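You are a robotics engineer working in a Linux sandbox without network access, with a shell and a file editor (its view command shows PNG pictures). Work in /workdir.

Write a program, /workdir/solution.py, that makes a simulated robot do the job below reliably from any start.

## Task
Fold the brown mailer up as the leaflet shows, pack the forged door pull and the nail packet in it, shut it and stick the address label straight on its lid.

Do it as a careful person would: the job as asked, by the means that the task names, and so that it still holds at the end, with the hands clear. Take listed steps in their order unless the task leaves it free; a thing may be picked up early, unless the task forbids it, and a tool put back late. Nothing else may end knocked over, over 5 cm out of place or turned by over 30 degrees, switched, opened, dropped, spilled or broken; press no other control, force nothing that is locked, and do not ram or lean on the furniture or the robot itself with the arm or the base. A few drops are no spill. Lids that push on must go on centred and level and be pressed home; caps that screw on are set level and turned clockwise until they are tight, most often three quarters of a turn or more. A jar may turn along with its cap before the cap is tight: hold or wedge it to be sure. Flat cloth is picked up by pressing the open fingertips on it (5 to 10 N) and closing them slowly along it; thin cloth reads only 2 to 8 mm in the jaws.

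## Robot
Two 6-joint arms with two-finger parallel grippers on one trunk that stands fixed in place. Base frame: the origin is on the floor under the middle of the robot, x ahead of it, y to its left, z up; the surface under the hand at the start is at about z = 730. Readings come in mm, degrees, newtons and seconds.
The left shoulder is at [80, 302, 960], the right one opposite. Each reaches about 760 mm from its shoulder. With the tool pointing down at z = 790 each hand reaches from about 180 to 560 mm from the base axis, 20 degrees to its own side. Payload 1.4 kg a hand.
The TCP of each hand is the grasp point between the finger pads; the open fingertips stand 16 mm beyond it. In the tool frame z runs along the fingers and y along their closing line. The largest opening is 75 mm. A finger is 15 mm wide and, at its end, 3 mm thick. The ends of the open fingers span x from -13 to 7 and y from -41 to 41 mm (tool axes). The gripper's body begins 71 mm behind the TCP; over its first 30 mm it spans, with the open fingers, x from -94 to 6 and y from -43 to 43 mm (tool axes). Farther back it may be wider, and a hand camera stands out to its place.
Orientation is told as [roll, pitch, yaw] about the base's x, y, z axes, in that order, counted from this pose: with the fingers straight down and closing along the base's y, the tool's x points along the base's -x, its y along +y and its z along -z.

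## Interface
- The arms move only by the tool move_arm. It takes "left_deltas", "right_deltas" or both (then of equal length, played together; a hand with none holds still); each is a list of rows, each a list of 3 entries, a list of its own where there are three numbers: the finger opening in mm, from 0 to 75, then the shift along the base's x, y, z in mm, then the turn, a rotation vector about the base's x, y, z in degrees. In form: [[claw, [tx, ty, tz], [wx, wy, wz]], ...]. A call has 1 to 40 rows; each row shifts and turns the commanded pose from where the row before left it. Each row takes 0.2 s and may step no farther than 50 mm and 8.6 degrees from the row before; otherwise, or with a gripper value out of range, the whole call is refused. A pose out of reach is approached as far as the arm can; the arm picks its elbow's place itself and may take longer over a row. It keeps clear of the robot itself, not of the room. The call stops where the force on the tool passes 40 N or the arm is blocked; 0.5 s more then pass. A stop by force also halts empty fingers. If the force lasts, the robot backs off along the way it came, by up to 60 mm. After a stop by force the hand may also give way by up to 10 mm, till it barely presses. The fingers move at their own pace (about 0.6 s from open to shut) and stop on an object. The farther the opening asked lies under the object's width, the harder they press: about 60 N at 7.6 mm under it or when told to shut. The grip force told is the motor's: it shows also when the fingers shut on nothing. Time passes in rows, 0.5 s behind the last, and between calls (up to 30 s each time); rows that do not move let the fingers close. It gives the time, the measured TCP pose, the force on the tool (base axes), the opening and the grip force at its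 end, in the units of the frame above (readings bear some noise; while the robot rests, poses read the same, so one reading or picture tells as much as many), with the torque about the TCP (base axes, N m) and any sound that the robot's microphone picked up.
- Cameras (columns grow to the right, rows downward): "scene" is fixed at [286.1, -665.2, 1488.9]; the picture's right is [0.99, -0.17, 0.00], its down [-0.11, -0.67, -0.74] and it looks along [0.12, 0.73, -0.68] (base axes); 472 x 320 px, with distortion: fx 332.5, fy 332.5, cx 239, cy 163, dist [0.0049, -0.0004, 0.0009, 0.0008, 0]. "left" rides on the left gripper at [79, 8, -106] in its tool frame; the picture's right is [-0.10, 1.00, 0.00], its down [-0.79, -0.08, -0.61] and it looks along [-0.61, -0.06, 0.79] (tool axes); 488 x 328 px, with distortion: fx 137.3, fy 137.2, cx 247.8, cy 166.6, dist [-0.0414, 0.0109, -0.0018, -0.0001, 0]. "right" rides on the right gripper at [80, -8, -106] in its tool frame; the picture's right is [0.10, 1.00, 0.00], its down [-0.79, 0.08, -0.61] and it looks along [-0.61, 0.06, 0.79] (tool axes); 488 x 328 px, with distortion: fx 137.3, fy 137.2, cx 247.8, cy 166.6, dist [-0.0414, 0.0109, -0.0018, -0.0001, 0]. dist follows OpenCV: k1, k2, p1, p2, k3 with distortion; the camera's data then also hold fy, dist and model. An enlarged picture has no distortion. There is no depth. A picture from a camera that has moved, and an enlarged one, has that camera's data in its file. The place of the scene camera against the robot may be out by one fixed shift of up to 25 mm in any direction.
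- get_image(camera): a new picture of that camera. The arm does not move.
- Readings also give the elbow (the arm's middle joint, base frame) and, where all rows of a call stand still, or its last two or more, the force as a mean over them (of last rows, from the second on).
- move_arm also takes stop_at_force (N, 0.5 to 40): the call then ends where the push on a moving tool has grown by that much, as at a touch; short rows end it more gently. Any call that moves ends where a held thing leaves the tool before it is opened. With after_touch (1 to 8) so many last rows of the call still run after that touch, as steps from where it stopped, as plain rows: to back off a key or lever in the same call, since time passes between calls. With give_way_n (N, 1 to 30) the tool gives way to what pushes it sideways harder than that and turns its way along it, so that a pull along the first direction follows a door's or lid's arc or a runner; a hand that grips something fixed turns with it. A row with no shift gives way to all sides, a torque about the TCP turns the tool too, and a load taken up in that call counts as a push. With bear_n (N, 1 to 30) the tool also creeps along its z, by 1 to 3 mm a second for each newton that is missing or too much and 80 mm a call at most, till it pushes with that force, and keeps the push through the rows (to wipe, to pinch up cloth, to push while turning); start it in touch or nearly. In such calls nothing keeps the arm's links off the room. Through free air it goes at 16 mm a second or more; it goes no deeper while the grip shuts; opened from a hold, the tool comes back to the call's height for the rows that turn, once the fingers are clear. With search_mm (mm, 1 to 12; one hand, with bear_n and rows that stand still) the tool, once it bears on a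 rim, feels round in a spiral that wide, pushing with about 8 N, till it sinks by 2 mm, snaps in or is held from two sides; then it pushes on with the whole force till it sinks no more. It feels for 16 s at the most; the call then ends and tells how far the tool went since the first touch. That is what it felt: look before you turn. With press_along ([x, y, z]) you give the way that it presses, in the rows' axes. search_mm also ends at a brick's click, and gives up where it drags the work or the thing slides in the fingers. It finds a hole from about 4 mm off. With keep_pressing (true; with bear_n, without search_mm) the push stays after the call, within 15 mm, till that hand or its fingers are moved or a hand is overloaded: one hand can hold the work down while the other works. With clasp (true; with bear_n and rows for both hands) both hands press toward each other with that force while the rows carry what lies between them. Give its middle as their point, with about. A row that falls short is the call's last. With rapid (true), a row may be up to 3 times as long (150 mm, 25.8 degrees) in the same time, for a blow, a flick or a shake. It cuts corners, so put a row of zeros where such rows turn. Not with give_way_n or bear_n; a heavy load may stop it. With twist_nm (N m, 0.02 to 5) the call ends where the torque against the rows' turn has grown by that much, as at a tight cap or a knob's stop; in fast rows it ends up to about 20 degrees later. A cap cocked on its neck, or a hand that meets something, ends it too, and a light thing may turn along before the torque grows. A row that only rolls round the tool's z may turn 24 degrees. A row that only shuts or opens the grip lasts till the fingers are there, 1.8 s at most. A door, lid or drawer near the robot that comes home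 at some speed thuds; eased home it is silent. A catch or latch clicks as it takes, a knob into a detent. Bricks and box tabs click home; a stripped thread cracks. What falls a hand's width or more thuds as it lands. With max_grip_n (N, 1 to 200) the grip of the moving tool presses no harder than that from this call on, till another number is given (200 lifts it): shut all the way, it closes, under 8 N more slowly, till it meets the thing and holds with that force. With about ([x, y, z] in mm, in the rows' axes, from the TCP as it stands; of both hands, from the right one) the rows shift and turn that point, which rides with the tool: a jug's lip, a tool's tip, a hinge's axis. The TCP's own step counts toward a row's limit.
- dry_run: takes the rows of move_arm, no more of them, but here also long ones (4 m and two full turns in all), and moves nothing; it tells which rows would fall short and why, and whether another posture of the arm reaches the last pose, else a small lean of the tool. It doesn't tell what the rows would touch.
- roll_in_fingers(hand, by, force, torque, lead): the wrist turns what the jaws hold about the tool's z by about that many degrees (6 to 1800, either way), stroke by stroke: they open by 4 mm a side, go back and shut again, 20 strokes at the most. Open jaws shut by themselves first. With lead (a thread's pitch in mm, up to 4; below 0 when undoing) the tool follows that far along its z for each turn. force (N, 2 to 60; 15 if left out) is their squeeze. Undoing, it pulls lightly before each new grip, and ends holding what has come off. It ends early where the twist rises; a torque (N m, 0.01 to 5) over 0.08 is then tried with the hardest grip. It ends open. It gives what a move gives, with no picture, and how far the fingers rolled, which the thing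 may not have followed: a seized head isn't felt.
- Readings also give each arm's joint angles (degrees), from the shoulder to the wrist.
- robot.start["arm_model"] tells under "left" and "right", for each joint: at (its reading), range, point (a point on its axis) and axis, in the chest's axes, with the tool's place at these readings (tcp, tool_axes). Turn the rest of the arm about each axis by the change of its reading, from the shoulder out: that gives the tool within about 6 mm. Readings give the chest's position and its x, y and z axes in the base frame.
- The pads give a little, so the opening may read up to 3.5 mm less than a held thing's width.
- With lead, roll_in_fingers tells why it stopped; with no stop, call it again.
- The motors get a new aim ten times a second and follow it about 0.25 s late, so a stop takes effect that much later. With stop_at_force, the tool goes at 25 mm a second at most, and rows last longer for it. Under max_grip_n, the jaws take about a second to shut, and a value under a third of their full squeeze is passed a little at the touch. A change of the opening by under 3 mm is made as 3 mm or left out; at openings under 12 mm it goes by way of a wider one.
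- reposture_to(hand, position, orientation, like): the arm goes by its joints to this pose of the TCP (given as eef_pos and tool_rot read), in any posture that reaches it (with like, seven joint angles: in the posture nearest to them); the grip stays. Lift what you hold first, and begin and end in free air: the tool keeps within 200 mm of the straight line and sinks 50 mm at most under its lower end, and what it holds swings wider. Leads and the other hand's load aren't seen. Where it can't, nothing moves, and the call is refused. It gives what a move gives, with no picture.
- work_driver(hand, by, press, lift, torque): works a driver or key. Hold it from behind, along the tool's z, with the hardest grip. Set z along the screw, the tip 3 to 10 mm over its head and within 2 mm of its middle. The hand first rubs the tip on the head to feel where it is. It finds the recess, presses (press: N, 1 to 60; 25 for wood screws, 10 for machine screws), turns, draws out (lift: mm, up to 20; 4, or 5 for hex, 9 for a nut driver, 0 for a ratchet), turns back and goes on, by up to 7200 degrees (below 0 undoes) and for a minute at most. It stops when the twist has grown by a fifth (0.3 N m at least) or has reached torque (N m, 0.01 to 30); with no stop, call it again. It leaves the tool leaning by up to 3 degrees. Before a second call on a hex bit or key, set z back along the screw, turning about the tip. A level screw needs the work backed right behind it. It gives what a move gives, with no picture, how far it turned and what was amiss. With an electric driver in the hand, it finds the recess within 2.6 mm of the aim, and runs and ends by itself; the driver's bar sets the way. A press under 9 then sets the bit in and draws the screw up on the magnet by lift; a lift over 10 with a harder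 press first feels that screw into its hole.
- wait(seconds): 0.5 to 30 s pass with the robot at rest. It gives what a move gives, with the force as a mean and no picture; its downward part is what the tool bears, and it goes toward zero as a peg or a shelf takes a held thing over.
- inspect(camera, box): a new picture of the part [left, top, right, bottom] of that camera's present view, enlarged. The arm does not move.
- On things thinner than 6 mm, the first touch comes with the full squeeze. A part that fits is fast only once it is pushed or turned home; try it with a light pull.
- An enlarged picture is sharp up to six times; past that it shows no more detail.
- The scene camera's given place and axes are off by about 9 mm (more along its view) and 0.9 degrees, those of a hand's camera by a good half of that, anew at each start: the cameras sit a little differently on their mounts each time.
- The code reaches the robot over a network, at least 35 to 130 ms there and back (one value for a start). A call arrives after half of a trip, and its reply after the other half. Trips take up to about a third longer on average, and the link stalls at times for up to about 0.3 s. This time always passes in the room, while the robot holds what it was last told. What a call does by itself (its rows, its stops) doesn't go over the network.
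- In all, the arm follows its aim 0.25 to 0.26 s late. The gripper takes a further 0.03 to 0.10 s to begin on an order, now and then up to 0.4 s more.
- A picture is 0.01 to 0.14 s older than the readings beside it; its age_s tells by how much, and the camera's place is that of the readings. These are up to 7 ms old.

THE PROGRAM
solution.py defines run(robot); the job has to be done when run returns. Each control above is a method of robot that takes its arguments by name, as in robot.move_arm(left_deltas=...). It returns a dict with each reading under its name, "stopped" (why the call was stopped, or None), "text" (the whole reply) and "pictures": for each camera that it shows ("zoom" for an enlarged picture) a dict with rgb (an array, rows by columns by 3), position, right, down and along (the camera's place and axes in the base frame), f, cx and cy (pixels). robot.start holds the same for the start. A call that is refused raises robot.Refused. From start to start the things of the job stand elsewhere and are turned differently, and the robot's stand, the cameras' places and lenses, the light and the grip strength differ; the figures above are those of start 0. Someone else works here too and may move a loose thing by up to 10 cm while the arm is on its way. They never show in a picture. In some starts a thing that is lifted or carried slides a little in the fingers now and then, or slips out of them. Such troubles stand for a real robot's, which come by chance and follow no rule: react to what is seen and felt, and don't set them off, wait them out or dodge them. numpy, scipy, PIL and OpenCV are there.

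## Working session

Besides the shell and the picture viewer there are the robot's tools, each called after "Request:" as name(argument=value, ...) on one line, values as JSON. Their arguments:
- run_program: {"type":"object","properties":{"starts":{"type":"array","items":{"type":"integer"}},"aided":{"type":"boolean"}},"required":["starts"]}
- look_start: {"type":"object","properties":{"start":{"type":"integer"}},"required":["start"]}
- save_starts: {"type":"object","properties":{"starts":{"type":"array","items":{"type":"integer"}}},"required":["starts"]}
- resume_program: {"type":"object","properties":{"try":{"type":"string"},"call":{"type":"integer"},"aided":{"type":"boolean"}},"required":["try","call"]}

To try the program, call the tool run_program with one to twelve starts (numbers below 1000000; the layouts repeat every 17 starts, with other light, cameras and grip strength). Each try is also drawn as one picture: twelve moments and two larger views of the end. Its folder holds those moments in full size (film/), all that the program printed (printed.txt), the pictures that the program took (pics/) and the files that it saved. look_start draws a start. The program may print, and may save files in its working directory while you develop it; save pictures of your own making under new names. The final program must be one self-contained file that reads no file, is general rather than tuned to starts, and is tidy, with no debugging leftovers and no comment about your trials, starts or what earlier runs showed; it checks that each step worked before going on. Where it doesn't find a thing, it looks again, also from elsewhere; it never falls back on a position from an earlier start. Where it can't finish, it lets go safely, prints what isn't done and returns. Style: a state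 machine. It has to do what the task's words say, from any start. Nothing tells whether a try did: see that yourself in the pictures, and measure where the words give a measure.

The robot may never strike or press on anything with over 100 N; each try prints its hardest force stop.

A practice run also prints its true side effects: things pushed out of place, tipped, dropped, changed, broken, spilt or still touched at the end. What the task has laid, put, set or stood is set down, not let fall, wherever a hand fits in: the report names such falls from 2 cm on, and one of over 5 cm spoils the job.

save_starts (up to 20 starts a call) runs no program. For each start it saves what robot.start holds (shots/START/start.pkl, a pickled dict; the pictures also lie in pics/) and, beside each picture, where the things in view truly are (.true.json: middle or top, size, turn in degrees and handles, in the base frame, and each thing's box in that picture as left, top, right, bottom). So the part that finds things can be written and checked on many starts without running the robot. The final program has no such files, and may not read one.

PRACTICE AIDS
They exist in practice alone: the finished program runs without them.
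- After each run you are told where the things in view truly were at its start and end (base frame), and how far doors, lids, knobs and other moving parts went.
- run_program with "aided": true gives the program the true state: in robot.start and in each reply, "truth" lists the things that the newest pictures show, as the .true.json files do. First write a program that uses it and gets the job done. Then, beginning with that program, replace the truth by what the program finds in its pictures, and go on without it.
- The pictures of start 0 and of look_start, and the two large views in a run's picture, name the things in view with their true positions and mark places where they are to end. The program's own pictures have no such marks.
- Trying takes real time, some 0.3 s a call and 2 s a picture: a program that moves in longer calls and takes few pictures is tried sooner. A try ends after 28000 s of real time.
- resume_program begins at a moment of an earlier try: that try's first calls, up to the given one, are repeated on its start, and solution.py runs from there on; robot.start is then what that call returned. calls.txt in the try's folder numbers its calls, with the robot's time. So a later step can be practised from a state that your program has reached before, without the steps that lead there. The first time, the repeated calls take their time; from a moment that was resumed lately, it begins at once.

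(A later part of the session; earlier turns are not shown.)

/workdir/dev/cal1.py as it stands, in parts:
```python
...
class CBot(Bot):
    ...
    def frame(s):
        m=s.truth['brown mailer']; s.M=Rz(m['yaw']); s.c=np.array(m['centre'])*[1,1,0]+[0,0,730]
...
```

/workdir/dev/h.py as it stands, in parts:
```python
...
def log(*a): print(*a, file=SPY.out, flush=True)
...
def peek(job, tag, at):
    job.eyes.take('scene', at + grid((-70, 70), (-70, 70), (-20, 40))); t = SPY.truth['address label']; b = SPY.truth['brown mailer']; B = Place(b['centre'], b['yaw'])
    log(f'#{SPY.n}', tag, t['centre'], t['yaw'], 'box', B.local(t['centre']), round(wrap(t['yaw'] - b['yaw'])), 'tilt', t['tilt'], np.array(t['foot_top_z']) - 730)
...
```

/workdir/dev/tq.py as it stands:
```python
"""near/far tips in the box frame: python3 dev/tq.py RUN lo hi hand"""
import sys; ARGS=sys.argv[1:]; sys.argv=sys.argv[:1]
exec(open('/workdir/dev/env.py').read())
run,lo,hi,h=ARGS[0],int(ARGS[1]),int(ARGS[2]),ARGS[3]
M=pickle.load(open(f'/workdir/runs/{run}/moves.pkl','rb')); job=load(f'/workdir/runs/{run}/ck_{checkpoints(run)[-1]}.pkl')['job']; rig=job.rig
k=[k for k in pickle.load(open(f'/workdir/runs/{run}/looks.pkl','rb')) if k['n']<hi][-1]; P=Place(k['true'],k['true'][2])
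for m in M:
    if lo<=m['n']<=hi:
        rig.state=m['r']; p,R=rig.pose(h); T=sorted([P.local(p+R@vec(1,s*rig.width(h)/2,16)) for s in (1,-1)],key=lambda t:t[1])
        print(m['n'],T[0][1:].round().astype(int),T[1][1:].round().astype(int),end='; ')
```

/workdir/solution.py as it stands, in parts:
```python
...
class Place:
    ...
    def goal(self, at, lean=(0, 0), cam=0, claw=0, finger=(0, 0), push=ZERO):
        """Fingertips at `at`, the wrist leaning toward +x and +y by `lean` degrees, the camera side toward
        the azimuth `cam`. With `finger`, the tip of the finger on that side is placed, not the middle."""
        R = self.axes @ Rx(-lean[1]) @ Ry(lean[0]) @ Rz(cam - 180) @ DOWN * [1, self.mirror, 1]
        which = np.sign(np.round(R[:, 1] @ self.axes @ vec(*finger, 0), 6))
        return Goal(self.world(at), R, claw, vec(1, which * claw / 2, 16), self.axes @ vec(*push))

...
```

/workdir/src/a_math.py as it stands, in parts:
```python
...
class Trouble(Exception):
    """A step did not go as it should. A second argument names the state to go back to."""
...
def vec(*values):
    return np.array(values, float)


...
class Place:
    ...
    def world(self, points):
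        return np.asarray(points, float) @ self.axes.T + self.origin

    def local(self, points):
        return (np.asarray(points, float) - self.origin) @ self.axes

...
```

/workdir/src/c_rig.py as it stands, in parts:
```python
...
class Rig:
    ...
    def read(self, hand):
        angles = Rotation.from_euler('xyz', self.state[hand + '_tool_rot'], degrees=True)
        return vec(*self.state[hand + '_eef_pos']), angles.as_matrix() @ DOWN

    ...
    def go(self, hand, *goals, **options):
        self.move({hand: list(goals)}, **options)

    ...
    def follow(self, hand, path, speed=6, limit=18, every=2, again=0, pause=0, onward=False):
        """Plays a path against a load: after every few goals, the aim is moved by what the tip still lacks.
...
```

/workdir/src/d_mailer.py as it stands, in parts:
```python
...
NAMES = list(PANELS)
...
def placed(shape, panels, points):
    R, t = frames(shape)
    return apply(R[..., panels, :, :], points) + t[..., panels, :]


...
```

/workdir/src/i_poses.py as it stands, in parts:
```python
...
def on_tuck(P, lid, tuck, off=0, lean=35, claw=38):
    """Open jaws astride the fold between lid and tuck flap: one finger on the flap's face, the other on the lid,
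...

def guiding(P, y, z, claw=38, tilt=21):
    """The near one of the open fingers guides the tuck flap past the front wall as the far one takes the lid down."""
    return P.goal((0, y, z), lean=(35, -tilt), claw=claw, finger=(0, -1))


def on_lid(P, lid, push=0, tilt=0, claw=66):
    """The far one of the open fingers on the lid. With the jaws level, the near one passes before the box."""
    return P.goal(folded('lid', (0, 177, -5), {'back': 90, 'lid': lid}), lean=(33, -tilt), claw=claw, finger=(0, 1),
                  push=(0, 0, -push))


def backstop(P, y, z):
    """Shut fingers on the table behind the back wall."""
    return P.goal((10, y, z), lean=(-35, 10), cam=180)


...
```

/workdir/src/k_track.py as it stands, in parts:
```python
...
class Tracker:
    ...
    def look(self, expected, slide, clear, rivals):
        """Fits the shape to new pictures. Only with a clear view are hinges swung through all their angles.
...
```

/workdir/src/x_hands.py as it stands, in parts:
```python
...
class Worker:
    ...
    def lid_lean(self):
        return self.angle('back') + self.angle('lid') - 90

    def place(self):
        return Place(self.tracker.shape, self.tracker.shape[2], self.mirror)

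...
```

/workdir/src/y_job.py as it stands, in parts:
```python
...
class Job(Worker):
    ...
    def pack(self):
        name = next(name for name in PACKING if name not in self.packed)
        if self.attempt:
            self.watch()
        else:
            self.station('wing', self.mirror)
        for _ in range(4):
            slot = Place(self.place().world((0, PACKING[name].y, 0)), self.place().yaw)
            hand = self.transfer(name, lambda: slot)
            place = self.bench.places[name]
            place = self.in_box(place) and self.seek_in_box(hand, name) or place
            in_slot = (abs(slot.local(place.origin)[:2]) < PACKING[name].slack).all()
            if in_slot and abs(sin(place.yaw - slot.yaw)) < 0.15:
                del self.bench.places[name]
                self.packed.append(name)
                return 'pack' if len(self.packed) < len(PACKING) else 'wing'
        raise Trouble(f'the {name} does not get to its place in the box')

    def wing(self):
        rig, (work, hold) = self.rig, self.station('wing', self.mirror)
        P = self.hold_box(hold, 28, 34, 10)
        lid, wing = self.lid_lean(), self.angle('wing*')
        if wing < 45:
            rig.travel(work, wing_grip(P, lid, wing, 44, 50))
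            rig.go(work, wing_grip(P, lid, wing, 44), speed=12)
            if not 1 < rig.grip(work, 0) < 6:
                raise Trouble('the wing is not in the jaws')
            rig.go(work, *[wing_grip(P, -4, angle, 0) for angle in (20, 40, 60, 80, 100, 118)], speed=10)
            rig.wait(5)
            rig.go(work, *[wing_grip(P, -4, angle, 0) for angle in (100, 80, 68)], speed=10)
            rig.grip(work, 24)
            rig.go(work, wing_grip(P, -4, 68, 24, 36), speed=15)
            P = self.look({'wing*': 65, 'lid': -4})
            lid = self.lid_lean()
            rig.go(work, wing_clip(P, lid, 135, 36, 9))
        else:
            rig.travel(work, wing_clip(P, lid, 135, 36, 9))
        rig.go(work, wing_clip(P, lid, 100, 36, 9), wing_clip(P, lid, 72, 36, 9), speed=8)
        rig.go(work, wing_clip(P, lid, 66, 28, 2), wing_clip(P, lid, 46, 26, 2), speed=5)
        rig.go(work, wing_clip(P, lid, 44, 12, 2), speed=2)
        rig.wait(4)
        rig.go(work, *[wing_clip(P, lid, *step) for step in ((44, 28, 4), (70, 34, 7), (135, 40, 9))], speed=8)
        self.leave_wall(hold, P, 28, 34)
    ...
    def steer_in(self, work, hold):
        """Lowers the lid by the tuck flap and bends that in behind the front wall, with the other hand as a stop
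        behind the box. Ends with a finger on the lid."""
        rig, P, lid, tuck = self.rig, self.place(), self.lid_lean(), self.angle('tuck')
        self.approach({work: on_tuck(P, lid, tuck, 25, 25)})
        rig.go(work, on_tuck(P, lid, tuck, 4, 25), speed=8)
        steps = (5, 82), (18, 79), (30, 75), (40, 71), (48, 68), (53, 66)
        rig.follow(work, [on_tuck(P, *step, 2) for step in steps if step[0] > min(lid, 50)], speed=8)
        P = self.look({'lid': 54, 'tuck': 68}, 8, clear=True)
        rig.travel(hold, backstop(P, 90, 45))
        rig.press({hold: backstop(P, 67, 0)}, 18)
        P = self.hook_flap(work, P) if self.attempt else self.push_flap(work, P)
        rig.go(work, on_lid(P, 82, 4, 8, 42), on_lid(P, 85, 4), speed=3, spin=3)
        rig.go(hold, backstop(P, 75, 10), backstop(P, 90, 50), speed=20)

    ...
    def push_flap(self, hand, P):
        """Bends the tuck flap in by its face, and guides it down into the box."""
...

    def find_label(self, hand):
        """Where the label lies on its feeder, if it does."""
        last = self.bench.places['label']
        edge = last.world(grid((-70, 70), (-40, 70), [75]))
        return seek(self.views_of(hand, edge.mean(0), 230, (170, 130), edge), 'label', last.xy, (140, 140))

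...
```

Request:
resume_program(try="097_start31", call=783, aided=true)

```text
start 31: the program ran to its end; ended at 1682 s after 60 calls; force stops 0; side effects: none; picture: runs/103_start31/film.png
truly, at the start (base frame, mm): brown mailer middle [369.0, 156.0, 731.0], turned 27.0 degrees; forged door pull middle [553.0, 464.0, 744.0], turned -70.0 degrees; brown mailer inside top [367.0, 160.0, 733.0], turned 27.0 degrees; nail packet middle [312.0, 448.0, 739.0], turned -19.0 degrees; address label middle [395.0, -119.0, 805.0], turned -87.0 degrees; brown mailer left front ear middle [307.0, 37.0, 731.0], turned to -0.0 degrees (shut 90.0, open 0.0); brown mailer left wall top middle [241.0, 91.0, 731.0], turned to -0.0 degrees (shut 90.0, open 0.0); brown mailer left inner wall middle [216.0, 79.0, 731.0], turned to -0.0 degrees (shut 90.0, open 0.0); brown mailer left outer wall middle [267.0, 105.0, 731.0], turned to -0.0 degrees (shut 90.0, open 0.0); brown mailer front wall middle [405.0, 86.0, 731.0], turned to 0.0 degrees (shut 90.0, open 0.0); label feeder middle [456.0, -115.0, 767.0], turned -87.0 degrees; brown mailer left back ear middle [237.0, 177.0, 731.0], turned to 0.0 degrees (shut 90.0, open 0.0); brown mailer lid middle [297.0, 297.0, 731.0], turned to -0.0 degrees (shut 90.0, open 0.0); brown mailer tuck flap middle [264.0, 363.0, 731.0], turned to -0.0 degrees (shut 90.0, open 0.0); brown mailer left lid wing middle [212.0, 254.0, 731.0], turned to 0.0 degrees (shut 90.0, open 0.0); brown mailer back wall middle [332.0, 227.0, 731.0], turned to -0.0 degrees (shut 90.0, open 0.0)
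truly, at the end (base frame, mm): brown mailer middle [315.0, 66.0, 731.0], turned -93.0 degrees; forged door pull middle [300.0, 70.0, 747.0], turned 88.0 degrees; nail packet middle [335.0, 63.0, 742.0], turned -93.0 degrees; address label middle [395.0, -119.0, 805.0], turned -87.0 degrees; brown mailer tuck flap middle [280.0, 68.0, 852.0], turned to 72.1 degrees (shut 90.0, open 0.0); brown mailer lid middle [335.0, 65.0, 822.0], turned to 42.1 degrees (shut 90.0, open 0.0); brown mailer left lid wing middle [325.0, 140.0, 811.0], turned to 97.3 degrees (shut 90.0, open 0.0); brown mailer right lid wing middle [316.0, -9.0, 811.0], turned to 96.2 degrees (shut 90.0, open 0.0); brown mailer front wall middle [262.0, 69.0, 757.0], turned to 90.5 degrees (shut 90.0, open 0.0); brown mailer left wall top middle [321.0, 151.0, 783.0], turned to 81.3 degrees (shut 90.0, open 0.0); brown mailer right wall top middle [310.0, -19.0, 783.0], turned to 80.6 degrees (shut 90.0, open 0.0); brown mailer back wall middle [370.0, 63.0, 757.0], turned to 89.5 degrees (shut 90.0, open 0.0); brown mailer left inner wall middle [320.0, 147.0, 759.0], turned to 97.8 degrees (shut 90.0, open 0.0); brown mailer right inner wall middle [310.0, -15.0, 759.0], turned to 98.5 degrees (shut 90.0, open 0.0); brown mailer left outer wall middle [321.0, 154.0, 757.0], turned to 89.5 degrees (shut 90.0, open 0.0); brown mailer right outer wall middle [310.0, -23.0, 757.0], turned to 89.5 degrees (shut 90.0, open 0.0)
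truly, parts that move: brown mailer left front ear turns from 90 (shut) to 0 (open) degrees: -0 at the start, -0 to 89.5 on the way, 89.5 at the end; brown mailer left wall top turns from 90 (shut) to 0 (open) degrees: -0 at the start, -0 to 81.3 on the way, 81.3 at the end; brown mailer left inner wall turns from 90 (shut) to 0 (open) degrees: -0 at the start, -0 to 97.9 on the way, 97.8 at the end; brown mailer left outer wall turns from 90 (shut) to 0 (open) degrees: -0 at the start, -0 to 89.5 on the way, 89.5 at the end; brown mailer front wall turns from 90 (shut) to 0 (open) degrees: 0 at the start, 0 to 90.9 on the way, 90.5 at the end; brown mailer left back ear turns from 90 (shut) to 0 (open) degrees: 0 at the start, 0 to 0 on the way, 0 at the end; brown mailer lid turns from 90 (shut) to 0 (open) degrees: -0 at the start, -0 to 57.7 on the way, 42.1 at the end; brown mailer tuck flap turns from 90 (shut) to 0 (open) degrees: -0 at the start, -0 to 138.1 on the way, 72.1 at the end
shut: the lid does not stay shut
shut @843 cpu 59 wall 202
```

```bash
cd /workdir && cat runs/103_start31/trace.txt | tail -30 | cut -c1-170; python3 dev/tq.py 103_start31 800 835 right; ls runs/103_start31 runs/103_start31/pics | head -40
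```

```text
809 1602s move_arm steer_in:648/hook_flap:681 lF[ 0  4 21] g0.0 rF[-6 -3 10] g67.1  
810 1604s move_arm steer_in:648/hook_flap:681 lF[0 2 5] g0.0 rF[-1 -1  4] g66.0  stopped in row 3 (right hand): the held thing left the tool; the commanded pose is now th
811 1606s move_arm steer_in:648/hook_flap:681 lF[0 1 4] g0.0 rF[-6 -4 11] g66.2  
812 1606s move_arm steer_in:648/hook_flap:681 lF[-2  1  4] g0.0 rF[-6 -6  9] g66.0  
813 1608s move_arm steer_in:648/hook_flap:681 lF[-1  1  1] g0.0 rF[-2  0  3] g65.8  stopped in row 1 (right hand): the held thing left the tool; the commanded pose is now
814 1609s move_arm steer_in:648/hook_flap:681 lF[0 1 1] g0.0 rF[-3 -2  9] g66.0  
815 1610s move_arm steer_in:648/hook_flap:681 lF[1 0 1] g0.0 rF[-4  0  9] g65.8  
#818 hook_flap (363,72,-92) fr91 ba90 li48 tu102 fe+90 be+90 w+96 o+90 t+81 i+98 fe-90 be-90 w-97 o-90 t-81 i-98 ERR [0.8 0.1 0.1] 0.57 
bend hook [-47.1  89.2]
819 1623s move_arm steer_in:648/hook_flap:686 lF[1 0 0] g0.0 rF[-4 -5  7] g65.8  
820 1624s move_arm steer_in:648/hook_flap:686 lF[0 0 0] g0.0 rF[-3 -4 10] g66.0  
821 1625s move_arm steer_in:648/hook_flap:686 lF[ 1  1 -1] g0.0 rF[-6 -6 16] g65.6  
822 1626s move_arm steer_in:648/hook_flap:686 lF[ 4  2 -2] g0.0 rF[-11 -10  25] g65.1  
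#823 down [395.0, -119.0, 805.0] -87.0 box [188.9  34.6  75. ] 5 tilt 0 [75. 76.]
824 1629s move_arm steer_in:648/hook_flap:688 lF[2 3 2] g0.0 rF[4 6 0] g60.7  
825 1632s move_arm shut:626/steer_in:649 lF[1 0 1] g0.0 rF[-1 -5  9] g66.0  
826 1633s move_arm shut:626/steer_in:650 lF[ 0 -1 -3] g0.0 rF[-2 -5  8] g66.0  
827 1636s move_arm step:811/shut:628 lF[ 1 -1 -2] g0.0 rF[ 2 -3 19] g66.2  
828 1644s wait step:811/shut:629 lF[ 1  0 -1] g0.0 rF[ 2 -2 18] g66.2  
829 1646s move_arm step:811/shut:630 lF[-1  0 -1] g0.0 rF[ 1  1 -1] g65.8  stopped in row 5 (right hand): the held thing left the tool; the commanded pose is now the meas
830 1648s move_arm step:811/shut:630 lF[1 1 0] g0.0 rF[ 0  0 -4] g65.6  
832 1651s move_arm watch:69/face:78 lF[0 0 0] g0.0 rF[-1 -8 -1] g74.6  
834 1654s move_arm watch:69/face:78 lF[ 6 -2 -1] g75.0 rF[-1 -6  0] g74.6  
#837 watch (311,67,-93) fr90 ba90 li42 tu72 fe+90 be+90 w+96 o+90 t+81 i+98 fe-90 be-90 w-97 o-90 t-81 i-98 ERR [15.9  4.1 11.7] 0.17 lid:50 wing+:-11 wing-:-105 BAD
#840 watch (311,67,-93) fr90 ba90 li42 tu72 fe+90 be+90 w+96 o+90 t+81 i+98 fe-90 be-90 w-97 o-90 t-81 i-98 ERR [ 2.2  1.1 -0.6] 0.72 
TROUBLE shut Trouble('the lid does not stay shut')
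841 1680s move_arm step:816/let_go:90 lF[0 0 0] g75.0 rF[ 0 -2  0] g74.6  
842 1681s move_arm step:816/let_go:96 lF[ 0  0 -3] g75.0 rF[ 0 -2 -1] g74.6  
843 1682s move_arm step:816/let_go:90 lF[ 1 -1 -4] g75.0 rF[-1 -8 -1] g74.6  
== shut @843 cpu 59
800 [-49 107] [-11 105]; 801 [-49 107] [-11 105]; 802 [-49 107] [-11 105]; 803 [-49 107] [-11 105]; 804 [-49 107] [-11 105]; 805 [-84 104] [-15 104]; 806 [-86  85] [-17 101]; 808 [-69  84] [ -5 101]; 809 [-66  79] [-1 96]; 810 [-50  74] [13 93]; 811 [-50  72] [13 91]; 812 [-44  66] [19 86]; 813 [-43  67] [20 86]; 814 [-43  64] [20 83]; 815 [-42  64] [21 83]; 819 [-37  62] [27 78]; 820 [-35  61] [30 73]; 821 [-32  62] [33 70]; 822 [-32  64] [33 66]; 824 [-50  70] [11 72]; 825 [-67  62] [-1 67]; 826 [-67  62] [-2 66]; 827 [-67  51] [-1 56]; 829 [-82  65] [-16  66]; 830 [-85 127] [-20 126]; 832 [-104  132] [-40 169]; 834 [-104  133] [-40 169]; runs/103_start31:
calls.txt
ck_0.pkl
ck_153.pkl
ck_213.pkl
ck_235.pkl
ck_291.pkl
ck_354.pkl
ck_402.pkl
ck_467.pkl
ck_48.pkl
ck_516.pkl
ck_558.pkl
ck_585.pkl
ck_627.pkl
ck_667.pkl
ck_709.pkl
ck_783.pkl
ck_843.pkl
film
film.png
log.pkl
looks.pkl
moves.pkl
pics
printed.txt
solution.py
trace.txt

runs/103_start31/pics:
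849_zoom.json
849_zoom.png
850_zoom.json
850_zoom.png
851_zoom.json
851_zoom.png
857_zoom.json
857_zoom.png
858_zoom.json
858_zoom.png
```

```bash
cd /workdir && export OMP_NUM_THREADS=1 && python3 - <<'E'
s=open('src/y_job.py').read()
a=s.index("        P = self.hook_flap(work, P) if")
b=s.index("    def find_label")
new='''        if self.attempt:
            self.hook_flap(work, P)
        else:
            steps = (60, 53), (69, 50), (78, 47), (87, 44), (96, 41), (105, 38)
            rig.follow(work, [on_tuck(P, 55, bend, claw=claw) for bend, claw in steps], speed=5, every=1, again=1)
        P = self.lower_flap(work, P)
        rig.go(work, on_lid(P, 82, 4, 8, 42), on_lid(P, 85, 4), speed=3, spin=3)
        rig.go(hold, backstop(P, 75, 10), backstop(P, 90, 50), speed=20)

    def flap_edge(self):
        """The y and z of the tuck flap's edge in the box's frame."""
        return self.place().local(placed(self.tracker.shape, NAMES.index('tuck'), vec(0, 253, 0)))[1:]

    def hook_flap(self, hand, P):
        """Bends the tuck flap in by its edge, for a lid with too little spring left to bear a push on the flap."""
        rig, (y, z) = self.rig, self.flap_edge()
        rig.follow(hand, [guiding(P, y - 9, z + 10, 70, 0), guiding(P, y - 9, z - 10, 70, 14)], speed=5, every=1)
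        steps = (-71, 82, 66, 14), (-65, 78, 66, 12), (-58, 75, 66, 10), (-51, 74, 66, 8), (-46, 74, 66, 7)
        rig.follow(hand, [guiding(P, *step) for step in steps], speed=4, every=1, onward=True)
        peek(self, 'hook', P.world((0, -50, 80)))
        steps = (-46, 80, 58, 16), (-46, 84, 47, 21), (-45, 84, 38, 21)
        rig.follow(hand, [guiding(P, *step) for step in steps], speed=3, every=1, again=1, onward=True)

    def lower_flap(self, hand, P):
        """Sees that the bent tuck flap is past the front wall, and guides it down into the box."""
        rig = self.rig
        for inward in (0, 3.5, 7):
            if inward:
                z = 84 + np.clip(1.5 * (self.lid_lean() - 57), 0, 3 * inward)
                rig.follow(hand, [guiding(P, y, z) for y in (inward / 2 - 45, inward - 43)],
                           speed=3, every=1, onward=True)
            P = self.look({'lid': 56, 'tuck': 106}, 8, clear=True)
            log('bend', inward, self.flap_edge())
            if self.flap_edge()[0] > -52.5:
                break
        if self.flap_edge()[0] < -56:
            raise Trouble('the tuck flap does not bend in')
        steps = *[(inward - 43, z) for z in (78, 72, 66)], (inward - 45, 61), (inward / 2 - 47, 57), (-48, 55)
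        rig.follow(hand, [guiding(P, *step) for step in steps], speed=3, every=1, onward=True)
        return P

'''
open('src/y_job.py','w').write(s[:a]+new+s[b:])
E
STOP=take_label TRIES=2 TRUTH=0 ./b 097_start31 783
```

```text
undefined T0 in save
undefined T0 in run
```

Request:
resume_program(try="097_start31", call=783, aided=true)

```text
start 31: the program ran to its end; ended at 1684 s after 60 calls; force stops 0; side effects: none; picture: runs/104_start31/film.png
truly, at the start (base frame, mm): brown mailer middle [369.0, 156.0, 731.0], turned 27.0 degrees; forged door pull middle [553.0, 464.0, 744.0], turned -70.0 degrees; brown mailer inside top [367.0, 160.0, 733.0], turned 27.0 degrees; nail packet middle [312.0, 448.0, 739.0], turned -19.0 degrees; address label middle [395.0, -119.0, 805.0], turned -87.0 degrees; brown mailer left front ear middle [307.0, 37.0, 731.0], turned to -0.0 degrees (shut 90.0, open 0.0); brown mailer left wall top middle [241.0, 91.0, 731.0], turned to -0.0 degrees (shut 90.0, open 0.0); brown mailer left inner wall middle [216.0, 79.0, 731.0], turned to -0.0 degrees (shut 90.0, open 0.0); brown mailer left outer wall middle [267.0, 105.0, 731.0], turned to -0.0 degrees (shut 90.0, open 0.0); brown mailer front wall middle [405.0, 86.0, 731.0], turned to 0.0 degrees (shut 90.0, open 0.0); label feeder middle [456.0, -115.0, 767.0], turned -87.0 degrees; brown mailer left back ear middle [237.0, 177.0, 731.0], turned to 0.0 degrees (shut 90.0, open 0.0); brown mailer lid middle [297.0, 297.0, 731.0], turned to -0.0 degrees (shut 90.0, open 0.0); brown mailer tuck flap middle [264.0, 363.0, 731.0], turned to -0.0 degrees (shut 90.0, open 0.0); brown mailer left lid wing middle [212.0, 254.0, 731.0], turned to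 0.0 degrees (shut 90.0, open 0.0); brown mailer back wall middle [332.0, 227.0, 731.0], turned to -0.0 degrees (shut 90.0, open 0.0)
truly, at the end (base frame, mm): brown mailer middle [295.0, 59.0, 731.0], turned -93.0 degrees; forged door pull middle [286.0, 63.0, 747.0], turned 88.0 degrees; nail packet middle [319.0, 55.0, 742.0], turned -93.0 degrees; address label middle [395.0, -119.0, 805.0], turned -87.0 degrees; brown mailer right lid wing middle [297.0, -16.0, 811.0], turned to 96.2 degrees (shut 90.0, open 0.0); brown mailer tuck flap middle [261.0, 60.0, 851.0], turned to 75.0 degrees (shut 90.0, open 0.0); brown mailer left lid wing middle [304.0, 133.0, 811.0], turned to 97.3 degrees (shut 90.0, open 0.0); brown mailer lid middle [315.0, 58.0, 822.0], turned to 42.0 degrees (shut 90.0, open 0.0); brown mailer right wall top middle [291.0, -26.0, 783.0], turned to 80.6 degrees (shut 90.0, open 0.0); brown mailer left wall top middle [299.0, 144.0, 783.0], turned to 81.4 degrees (shut 90.0, open 0.0); brown mailer right inner wall middle [291.0, -23.0, 759.0], turned to 98.5 degrees (shut 90.0, open 0.0); brown mailer right outer wall middle [291.0, -30.0, 757.0], turned to 89.5 degrees (shut 90.0, open 0.0); brown mailer left inner wall middle [299.0, 140.0, 759.0], turned to 97.7 degrees (shut 90.0, open 0.0); brown mailer left outer wall middle [299.0, 147.0, 757.0], turned to 89.5 degrees (shut 90.0, open 0.0); brown mailer back wall middle [349.0, 56.0, 757.0], turned to 89.3 degrees (shut 90.0, open 0.0); brown mailer front wall middle [241.0, 61.0, 757.0], turned to 90.4 degrees (shut 90.0, open 0.0)
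truly, parts that move: brown mailer left front ear turns from 90 (shut) to 0 (open) degrees: -0 at the start, -0 to 89.5 on the way, 89.5 at the end; brown mailer left wall top turns from 90 (shut) to 0 (open) degrees: -0 at the start, -0 to 81.4 on the way, 81.4 at the end; brown mailer left inner wall turns from 90 (shut) to 0 (open) degrees: -0 at the start, -0 to 97.9 on the way, 97.7 at the end; brown mailer left outer wall turns from 90 (shut) to 0 (open) degrees: -0 at the start, -0 to 89.5 on the way, 89.5 at the end; brown mailer front wall turns from 90 (shut) to 0 (open) degrees: 0 at the start, 0 to 90.9 on the way, 90.4 at the end; brown mailer left back ear turns from 90 (shut) to 0 (open) degrees: 0 at the start, 0 to 0 on the way, 0 at the end; brown mailer lid turns from 90 (shut) to 0 (open) degrees: -0 at the start, -0 to 58.4 on the way, 42 at the end; brown mailer tuck flap turns from 90 (shut) to 0 (open) degrees: -0 at the start, -0 to 137.4 on the way, 75 at the end
shut: the lid does not stay shut
shut @843 cpu 49 wall 197
```

```bash
cd /workdir && awk '/hook_flap/{f=1} f' runs/104_start31/trace.txt | head -32 | sed -E 's/ fe\+.*ERR/ ERR/; s/move_arm //; s/steer_in:[0-9]+\///' | cut -c1-110; python3 dev/tq.py 104_start31 804 830 right
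```

```text
804 1598s hook_flap:664 lF[ 3  4 20] g0.0 rF[5 6 0] g70.0  
805 1599s hook_flap:664 lF[ 3  4 19] g0.0 rF[ 2  4 -2] g70.0  
806 1600s hook_flap:666 lF[-2  4 19] g0.0 rF[-6 -6  2] g66.2  
807 1602s hook_flap:666 lF[-2  4 18] g0.0 rF[-11  -8  11] g68.0  
808 1604s hook_flap:666 lF[-1  1  5] g0.0 rF[-2 -2  3] g65.8  stopped in row 4 (right hand): the held thing le
809 1605s hook_flap:666 lF[0 3 4] g0.0 rF[-1  0 10] g66.0  
810 1606s hook_flap:666 lF[-1  0  4] g0.0 rF[-5 -7  9] g66.0  
811 1607s hook_flap:666 lF[-1  2  4] g0.0 rF[-6 -6  9] g66.0  
#812 hook [395.0, -119.0, 805.0] -87.0 box [188.9  33.6  75. ] 5 tilt 0 [75. 76.]
813 1608s hook_flap:669 lF[0 1 1] g0.0 rF[1 0 1] g56.8  stopped in row 3 (right hand): the held thing left the
814 1611s hook_flap:669 lF[0 1 1] g0.0 rF[ 5  5 -1] g56.5  
815 1613s hook_flap:669 lF[-2  1  1] g0.0 rF[0 0 0] g47.1  stopped in row 3 (right hand): the held thing left 
816 1614s hook_flap:669 lF[-3  0  0] g0.0 rF[0 0 0] g47.1  stopped in row 1 (right hand): the held thing left 
817 1614s hook_flap:669 lF[-2  0  1] g0.0 rF[-4 -5  0] g47.1  
818 1615s hook_flap:669 lF[-1  1  0] g0.0 rF[-3 -7  3] g37.6  
819 1616s hook_flap:669 lF[-3  0  0] g0.0 rF[ 0 -2  4] g37.8  
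#822 lower_flap (330,67,-94) fr90 ba90 li28 tu131 ERR [ 1.3 -1.2  0.4] 0.50 lid:60 tuck:-28 BAD
bend 0 [-42.4  13.6]
823 1631s lower_flap:686 lF[-1  0  1] g0.0 rF[5 5 1] g37.8  
824 1633s lower_flap:686 lF[0 0 0] g0.0 rF[2 1 6] g38.1  
825 1634s lower_flap:686 lF[ 0 -1  0] g0.0 rF[0 1 7] g38.1  
826 1635s lower_flap:686 lF[0 0 0] g0.0 rF[-3  0 12] g38.1  
827 1636s lower_flap:686 lF[-1  1  0] g0.0 rF[-2 -8 14] g38.5  
828 1637s lower_flap:686 lF[-1  0  0] g0.0 rF[ 0 -8 14] g38.5  
829 1639s shut:626/steer_in:654 lF[0 0 0] g0.0 rF[-1 -6 11] g66.7  
830 1641s shut:626/steer_in:655 lF[-1  0 -4] g0.0 rF[ 0 -6 12] g66.7  
831 1644s step:809/shut:628 lF[ 1 -1 -3] g0.0 rF[ 2 -3 18] g66.7  
832 1652s wait step:809/shut:629 lF[ 2  0 -2] g0.0 rF[ 2 -3 19] g66.7  
833 1655s step:809/shut:630 lF[ 1  0 -1] g0.0 rF[1 0 0] g66.0  stopped in row 8 (right hand): the held thing l
834 1657s step:809/shut:630 lF[ 1 -1  0] g0.0 rF[ 1  0 -4] g65.8  
836 1663s watch:69/face:78 lF[ 0  0 -1] g0.0 rF[1 0 3] g74.8  
838 1667s watch:69/face:78 lF[ 5 -1  0] g75.0 rF[ 0 -1  1] g74.8  
804 [-52 104] [ 18 103]; 805 [-55  85] [ 13 100]; 806 [-36  83] [28 99]; 807 [-35  82] [31 96]; 808 [-12  78] [52 93]; 809 [-14  76] [50 91]; 810 [-12  77] [53 90]; 811 [-10  75] [55 88]; 813 [-4 78] [51 91]; 814 [-17  77] [37 93]; 815 [-16  80] [28 97]; 816 [-16  80] [28 97]; 817 [-16  81] [28 97]; 818 [-6 85] [29 99]; 819 [-9 84] [26 98]; 823 [-35  83] [ 0 98]; 824 [-37  79] [-2 95]; 825 [-36  72] [-2 89]; 826 [-32  70] [ 2 87]; 827 [-30  67] [ 5 84]; 828 [-30  67] [ 5 84]; 829 [-58  67] [ 8 74]; 830 [-58  67] [ 8 74]; 
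```

```bash
cd /workdir && export OMP_NUM_THREADS=1 && cp old/src_2050/y_job.py src/y_job.py && python3 - <<'E'
s=open('src/y_job.py').read()
s=s.replace("P = self.hook_flap(work, P) if self.attempt else self.push_flap(work, P)","P = self.push_flap(work, P)")
a=s.index("    def hook_flap")
b=s.index("    def find_label")
s=s[:a]+s[b:]
open('src/y_job.py','w').write(s)
s=open('src/i_poses.py').read()
s=s.replace("def guiding(P, y, z, claw=38, tilt=21):","def guiding(P, y, z):").replace("return P.goal((0, y, z), lean=(35, -tilt), claw=claw, finger=(0, -1))","return P.goal((0, y, z), lean=(35, -21), claw=38, finger=(0, -1))")
open('src/i_poses.py','w').write(s)
E
./final; awk 'length>120' solution.py | wc -l; cat src/z_run.py; sed -n 1,330p src/x_hands.py
```

```text
unused local back in cover
unused local i in play
unused local free in press
unused local count in __init__
unused local score in find
unused local band in find
unused local side in find
unused local k in find
unused local kernel in genexpr
unused local behind in furniture
unused local rim in assess
unused local hands in assess
unused local points in look
unused local grips in carry
unused local origin in carry
unused local arm in carry
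unused local height in carry
unused local z in push_flap
unused globals ['EAR', 'run']
unused methods []
long lines []
2435 solution.py
0


# ---------------------------------------------------------------- the program

# The parts of the job, each with the state that follows it.
PARTS = {'folding the mailer up': 'pack', 'packing the nail packet and the door pull': 'wing',
         'shutting the mailer': 'take_label', 'sticking the label on': 'done'}


def run(robot):
    job, states = Job(robot), [Job.FIRST]
    while states[-1] not in ('done', 'give_up'):
        states.append(job.step(states[-1]))
    if states[-1] == 'give_up':
        job.give_up()
        print('not done:', '; '.join(part for part, following in PARTS.items() if following not in states))


# ---------------------------------------------------------------- what all steps share

# Where a hand looks from at first: x, y (toward its own side), height, lean ahead and aside, and camera side.
SURVEY = [(330, 170, 290, -20, 0, 180), (400, 330, 290, -15, 0, 100), (360, 300, 160, -35, 45, -135),
          (360, 240, 130, -10, 30, -90), (380, 60, 160, -20, 50, -120), (280, -40, 240, -40, 20, -165),
          (420, -40, 130, -50, -20, -165), (380, 80, 130, -5, -15, 120), (440, 20, 160, -15, 50, 30),
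          (260, 100, 160, 25, 55, 135), (330, 480, 220, -10, 0, 120)]
REST = (340, 520, 230, -10, 15, 120)
# Small panels far from the middle, by which the flat blank is dragged.
DRAG_POINTS = np.r_[both((110, 80), (110, -80), (170, 0), (98, 168), (30, 232), (50, -80)), [(0, -78)]]
# For each thing to pack: its y in the box and how far off it may lie along x and y, the fingertips' height on it,
# its width in the jaws and how much wider they open, whether it is round there, and the tilt that keeps the hand
# off the lid.
Packing = namedtuple('Packing', 'y slack height width spare round dodge')
PACKING = {'packet': Packing(19, (30, 8), 4, 35.7, 24, False, -14), 'pull': Packing(-22, (6, 9), 6, 9.3, 44, True, 0)}


def aloft(hand, x, y, z, ahead, aside, cam):
    return Place(ZERO, 0).goal((x, SIDE[hand] * y, z), (ahead, SIDE[hand] * aside), SIDE[hand] * cam, 75)


class Worker:
    """Looks, lets go, and moves the mailer and the loose things about. `mirror` tells the side that is worked on."""

    def __init__(self, robot):
        self.rig = Rig(robot)
        self.eyes = Eyes(self.rig)
        self.bench = self.tracker = None
        self.mirror, self.packed, self.attempt, self.reached, self.unsure = 1, [], 0, set(), False
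        self.posts = {hand: (None, ZERO) for hand in HANDS}

    def hinge(self, name):
        return name.replace('*', '+' if self.mirror > 0 else '-')

    def angle(self, name):
        return self.tracker.shape[AT[self.hinge(name)]]

    def lid_lean(self):
        return self.angle('back') + self.angle('lid') - 90

    def place(self):
        return Place(self.tracker.shape, self.tracker.shape[2], self.mirror)

    def sided(self, angles):
        return {self.hinge(name): angle for name, angle in dict(angles).items()}

    def look(self, expected=(), slide=4, clear=False, rivals=()):
        """Sees how the mailer stands. `expected` names the hinges that have moved, with their likely angles,
        and `rivals` lists other sets of angles that may have come about."""
        self.tracker.look(self.sided(expected), slide, clear, rivals)
        self.map_obstacles()
        return self.place()

    def map_obstacles(self, without=None):
        self.rig.obstacles = cKDTree(np.r_[self.bench.points(without), self.tracker.points()])

    def watch(self, expected=(), slide=4, rivals=()):
        """Takes both hands back to where they see the whole mailer, and looks."""
        self.tracker.shape = self.tracker.guess(self.sided(expected))
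        self.map_obstacles()
        points = self.tracker.points()
        middle = (points.min(0) + points.max(0)) / 2
        far = 215 + 0.55 * norm(points - middle).max()
        for hand in sorted(HANDS, key=lambda h: SIDE[h] * self.rig.tip(h)[1]):
            goal, target = self.posts[hand]
            if goal is not self.rig.goal[hand] or norm(target - middle) > 25:
                self.face(hand, middle, far, (115, 145, 85)[self.attempt % 3] * SIDE[hand])
                self.posts[hand] = self.rig.goal[hand], middle
        if self.unsure:
            expected, slide, self.unsure = {name: self.angle(name) for name in self.tracker.in_play}, 10, False
        return self.look(expected, slide, True, rivals)

    def face(self, hand, *sight):
        """Takes an idle hand to where it sees a point."""
        try:
            self.rig.travel(hand, self.eyes.vantage(hand, *sight))
        except Trouble:
            self.retire(OTHER[hand])
            self.rig.travel(hand, self.eyes.vantage(hand, *sight))

    def let_go(self):
        """Opens the hands that carry nothing a little, and draws back those that are near something."""
        rig = self.rig
        for hand in sorted([h for h in HANDS if not len(rig.cargo[h])], key=lambda h: rig.goal[h].push.any()):
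            p, R = rig.pose(hand)
            here = Goal(p, R, min(75, rig.width(hand) + 18 * (rig.width(hand) > 1)), ZERO, ZERO)
            with suppress(Trouble):
                rig.go(hand, here, here, max_grip_n=200)
            gaps = rig.gaps(hand, rig.joints(hand)[None], here.claw)[0]
            with suppress(Trouble):
                if gaps[1:4].min() < 0:
                    rig.go(hand, here.shifted(-45 * R[:, 2] + 15 * UP), speed=12)
                elif gaps[-1] < 20:
                    rig.go(hand, here.shifted(vec(0, 30 * SIDE[hand], 15)), speed=12)

    def station(self, stage, *mirrors):
        """Brings the mailer to a place that suits a stage; gives the hand that works and the other."""
        for attempt in range(12):
            self.watch(slide=10 if attempt else 4)
            shape = self.tracker.shape
            options = [(mirror, *self.bench.stations(stage, mirror, shape)) for mirror in mirrors]
            self.mirror, places, merit, blocked = max(options, key=lambda option: option[2].max())
            mirrors = [self.mirror]
            best = merit.argmax()
            if merit[0] > merit[best] - 2 - 0.3 * attempt or len(between(shape[:3], places[best])) < 3 + attempt // 4:
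                best = 0
            legs, in_way = self.bench.way(shape, places[best]) if best else ([places[:1]], [])
            in_way += [name for name in blocked if blocked[name][best]]
            if in_way:
                swept = carried(np.concatenate(legs), rim_of(shape)).reshape(-1, 3)
                self.transfer(in_way[0], lambda: self.bench.parking(in_way[0], swept))
            elif best:
                path = legs[0] if norm((legs[0][-1] - legs[0][0]) / (12, 12, 3)) > 1 else legs[1]
                (self.carry if self.angle('front') > 45 else self.drag)(path)
            else:
                return hands_of(stage, self.mirror)
        raise Trouble('the mailer does not get to its place')

    def drag(self, path):
        """Slides the flat blank along as much of a path as two fingertips can take it."""
        rig = self.rig
        points = carried(path, np.c_[DRAG_POINTS, np.full(len(DRAG_POINTS), TABLE + 2)])
        things, axes, leeway, balls = cKDTree(self.bench.points()), {}, {}, {}
        for hand, arm in rig.arms.items():
            axes[hand] = Rz(azimuth(arm.shoulder - points)) @ Place(ZERO, 0).goal(ZERO, lean=(4, 0)).R
            leeway[hand], balls[hand] = posture(arm, points - axes[hand] @ vec(1, 0, 16), axes[hand], 0)
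            leeway[hand] = np.min([leeway[hand] - 5, clearance(things, balls[hand], RADII) - 6,
                                   points[..., 0] - self.bench.edge - 5], 0)
        spread = norm(DRAG_POINTS[:, None] - DRAG_POINTS)
        worst = np.minimum.accumulate(np.minimum(np.minimum(leeway['left'][:, :, None], leeway['right'][:, None]),
                                                 apart(balls['left'][:, :, None], balls['right'][:, None]) - 14))
        count = (worst > 0).sum(0) * (spread > 150)
        pair = np.unravel_index((count + worst[-1].clip(0, 10) / 20 + spread.clip(0, 270) / 300).argmax(), count.shape)
        if count[pair] < 2:
            raise Trouble('no hold on the blank')
        ways = {h: [Goal(p, R, 0, vec(1, 0, 16), ZERO) for p, R in zip(points[:count[pair], k], axes[h][:, k])]
                for h, k in zip(HANDS, pair)}
        self.approach({h: way[0].shifted(50 * UP) for h, way in ways.items()})
        rig.press({h: way[0] for h, way in ways.items()}, 17)
        rig.move({h: [b._replace(push=10 * unit(b.p - a.p) + rig.goal[h].push) for a, b in zip(way, way[1:])]
                  for h, way in ways.items()}, speed=10)
        rig.move({h: [way[-1].shifted(z * UP) for z in (6, 50)] for h, way in ways.items()})
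        self.tracker.shape[:3] = path[0] + 0.88 * (path[count[pair] - 1] - path[0])

    def carry(self, path):
        """Takes the box by its front wall along as much of a path as one hand can."""
        rig, things = self.rig, cKDTree(self.bench.points())
        z, claw = (28, 34) if self.packed else (14, 44)
        grips = [dict(x=x, lean=lean, cam=cam, wall=self.angle('front'))
                 for x in (0, -30, 30) for lean in (10, -10, 25, -25) for cam in (0, 180)]
        origin, choices = Place(ZERO, 0), []
        for hand, arm in rig.arms.items():
            low, high = ([posture(arm, *poses_at(path, [clamp(origin, height, **grip) for grip in grips]))
                          for height in (z, 85)])
            leeway = np.minimum(low[0], clearance(things, low[1], RADII) - 8)
            worst = np.minimum(np.minimum.accumulate(leeway), np.minimum(high[0], high[0][0]))
            choices += [(k + min(worst[k, g], 12) / 13 - g / 300, hand, grips[g], k) for k, g in np.argwhere(worst > 2)]
        _, hand, grip, last = max(choices, key=lambda choice: choice[0], default=(0, None, None, 0))
        if not last:
            raise Trouble('no hold on the box')
        places = [Place(place, place[2]) for place in path[:last + 1]]
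        self.retire(OTHER[hand])
        self.take_wall(hand, places[0], z, claw, **grip)
        rig.go(hand, *[clamp(P, z, **grip).shifted(3 * UP) for P in places], clamp(places[-1], z, **grip),
               speed=15, spin=5)
        self.tracker.shape[:3] = path[last]
        self.leave_wall(hand, places[-1], z, claw, **grip)

    def approach(self, goals):
        """Takes one idle hand or both to their goals. The other hand makes room if need be."""
        def room(hand):
            end = self.rig.arms[hand].reading(goals[hand])
            return self.rig.gaps(hand, end[None], goals[hand].claw)[0, -1]

        for hand in sorted(goals, key=room, reverse=True):
            idle = self.rig.goal[OTHER[hand]] is not goals.get(OTHER[hand])
            if idle and room(hand) < 0:
                self.retire(OTHER[hand])
            try:
                self.rig.travel(hand, goals[hand])
            except NoWay:
                if not idle:
                    raise
                self.retire(OTHER[hand])
                self.rig.travel(hand, goals[hand])

    def retire(self, hand):
        rest = aloft(hand, *REST)
        self.rig.travel(hand, rest._replace(claw=0) if len(self.rig.cargo[hand]) else rest)

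    def take_wall(self, hand, P, z, claw, **grip):
        self.approach({hand: clamp(P, 85, claw, **grip)})
        self.rig.go(hand, clamp(P, 62, claw, **grip))
        self.rig.go(hand, clamp(P, z, claw, **grip), speed=12)
        if not 1 < self.rig.grip(hand, 0) < 6:
            raise Trouble('the front wall is not in the jaws')

    def leave_wall(self, hand, P, z, claw, **grip):
        self.rig.go(hand, clamp(P, z, **grip), speed=5)
        self.rig.grip(hand, claw - 4)
        self.rig.go(hand, clamp(P, 85, claw - 4, **grip))

    def views_of(self, hand, target, far, sides, points=None, high=68):
        """Pictures of a point from these azimuths, counted toward the hand's own side, with the mailer masked."""
        views = []
        for side in sides:
            self.face(hand, target, far, side * SIDE[hand], high)
            views.append(self.glance(hand, points))
        return views

    def glance(self, hand, points=None):
        view, mailer = self.eyes.take(hand, points), self.tracker.points()
        view.hide(np.r_[[ZERO], mailer[mailer[:, 2] > TABLE + 8]])
        return view

    def in_box(self, place):
        return self.angle('outer*') > 45 and (abs(self.place().local(place.origin)[:2]) < (85, 54)).all()

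    def seek_in_box(self, hand, name):
        P = self.place()
        front, floor = SIDE[hand] * (P.yaw - 90), P.world(grid((-95, 95), (-65, 65), [0]))
        views = self.views_of(hand, P.origin, 240, (front - 30, front + 30), floor, 80)
        xs, ys = (at + span(105, 1.5) for at in P.xy)
        inside = (abs(P.local(plane(xs, ys, 0))[..., :2]) < (62, 42)).all(-1)
        place, score = find(views, 'boxed ' + name, xs, ys, np.arange(0, 180, 2.5), CARD, inside)
        log('boxed', name, P.local(place.origin), wrap(2 * (place.yaw - P.yaw)) / 2, round(score, 2), Place(SPY.truth['brown mailer']['centre'], SPY.truth['brown mailer']['yaw']).local(SPY.truth[{'pull': 'forged door pull', 'packet': 'nail packet'}[name]]['centre']))
        return place if score > THINGS[name].least else None

    def spot(self, name):
        """Finds a loose thing from close by: where it was last seen, in the box, or where a look all round shows it."""
        for where in ('near', 'box', 'all round', 'near'):
            last, place = self.bench.places[name], None
            hand = 'left' if last.xy[1] > -20 else 'right'
            if where == 'all round':
                place = seek([view for h in HANDS for y in (100, 350) for view in self.views_of(
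                    h, vec(440, SIDE[h] * y, TABLE), 320, (160, 100))], name, *WHOLE_BENCH)
            elif self.in_box(last) or where == 'box' and self.angle('outer*') > 45:
                place = self.seek_in_box(hand, name)
            elif where == 'near':
                place = seek(self.views_of(hand, last.origin + 15 * UP, 200, (150, 100)), name, last.xy, (150, 150))
            if place:
                self.bench.places[name] = place
                self.map_obstacles()
                if where != 'all round':
                    return hand, place
        raise Trouble(f'the {name} is not found')

    def grasp(self, hand, name, start, target):
        """The best way to take a thing at one place and set it down at another, as a function for the goals at
        each; or None. Only outside the box may the hand tilt across the thing."""
        packing, boxed = PACKING[name], (self.in_box(start), self.in_box(target))

        def ends(flip, cam, lean, tilt):
            def at(place, tilt, height):
                height += packing.width / 2 * sin(abs(tilt))
                return lambda z, claw=0: place.goal((0, 0, height + z), (lean, tilt), cam, claw)

            dodges, heights = packing.dodge * vec(*boxed), packing.height + CARD * vec(*boxed)
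            return (at(Place(start.xy, start.yaw + flip), tilt + dodges[0] * facing * cos(flip), heights[0]),
                    at(target, tilt * packing.round + dodges[1], heights[1]))

        facing = np.sign(cos(start.yaw - self.place().yaw))
        options = grid((0, 180), (0, 180), span(40, 10), [0] if any(boxed) else span(36 if packing.round else 12, 12))
        goals = [end(z) for option in options for end in ends(*option) for z in (0, 72)]
        leeway, balls = posture(self.rig.arms[hand], *poses_at(ZERO[None], goals), packing.width + 22)
        body, radii = balls[..., 10:, :], RADII[10:]
        room = np.min([leeway, clearance(self.rig.obstacles, body, radii) + 2,
                       (body[..., 2] - radii).min(-1) - TABLE - 30], 0).reshape(-1, 4).min(1)
        best = (room.clip(None, 12) - abs(options[:, 2:]).sum(1) / 10).argmax()
        log('grasp', options[best], room[best])
        return ends(*options[best]) if room[best] > 0 else None

    def transfer(self, name, where):
        """Picks a loose thing up and sets it down at the place that `where` gives. If no grip serves both places,
        it is only brought nearer. Gives the hand that did it."""
        rig, width = self.rig, PACKING[name].width
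        hand, found = self.spot(name)
        self.retire(OTHER[hand])
        self.map_obstacles(without=name)
        target = where()
        ends = self.grasp(hand, name, found, target)
        if not ends:
            target = self.bench.parking(name, self.tracker.points())
            ends = self.grasp(hand, name, found, target)
        if not ends:
            raise Trouble(f'the {name} is out of reach')
        pick, lay = ends
        claw = width + (20 if self.in_box(found) else PACKING[name].spare)
        rig.travel(hand, pick(72, 75))
        if self.attempt < 3 and not self.in_box(found) and has_moved([self.glance(hand)], name, found):
            raise Trouble(f'the {name} has been moved')
        rig.go(hand, pick(58, claw), pick(32, claw), speed=15)
        rig.go(hand, pick(0, claw), speed=10)
        if abs(rig.grip(hand, 0) - width) > 4:
            raise Trouble(f'the {name} is not in the jaws')
        rig.cargo[hand] = (outline_of(name, found)[::4] - pick(0).tcp()) @ pick(0).R
        try:
            rig.go(hand, pick(72), speed=15)
            rig.travel(hand, lay(72))
            rig.go(hand, lay(10), speed=10)
            self.set_down(hand, name, lay)
        except Trouble:
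            self.bench.places[name] = Place(rig.tip(hand), found.yaw)
            if abs(rig.width(hand) - width) < 4:
                rig.go(hand, rig.goal[hand]._replace(p=rig.tip(hand) * [1, 1, 0] + pick(72).p * UP), speed=12)
                rig.travel(hand, pick(72))
                rig.go(hand, pick(10), speed=10)
                self.set_down(hand, name, pick)
            rig.cargo[hand] = NOTHING
            raise
        return hand

    def set_down(self, hand, name, goal):
        rig, width = self.rig, PACKING[name].width
        rig.go(hand, goal(-1.5), speed=3)
        if abs(rig.width(hand) - width) > 4:
            raise Trouble(f'the {name} has slipped out of the jaws')
        rig.cargo[hand] = NOTHING
        self.bench.places[name] = Place(goal(0).p, azimuth(np.cross(goal(0).R[:, 1], UP)))
        rig.grip(hand, width + 13)
        rig.go(hand, goal(75, width + 13), speed=15)
```

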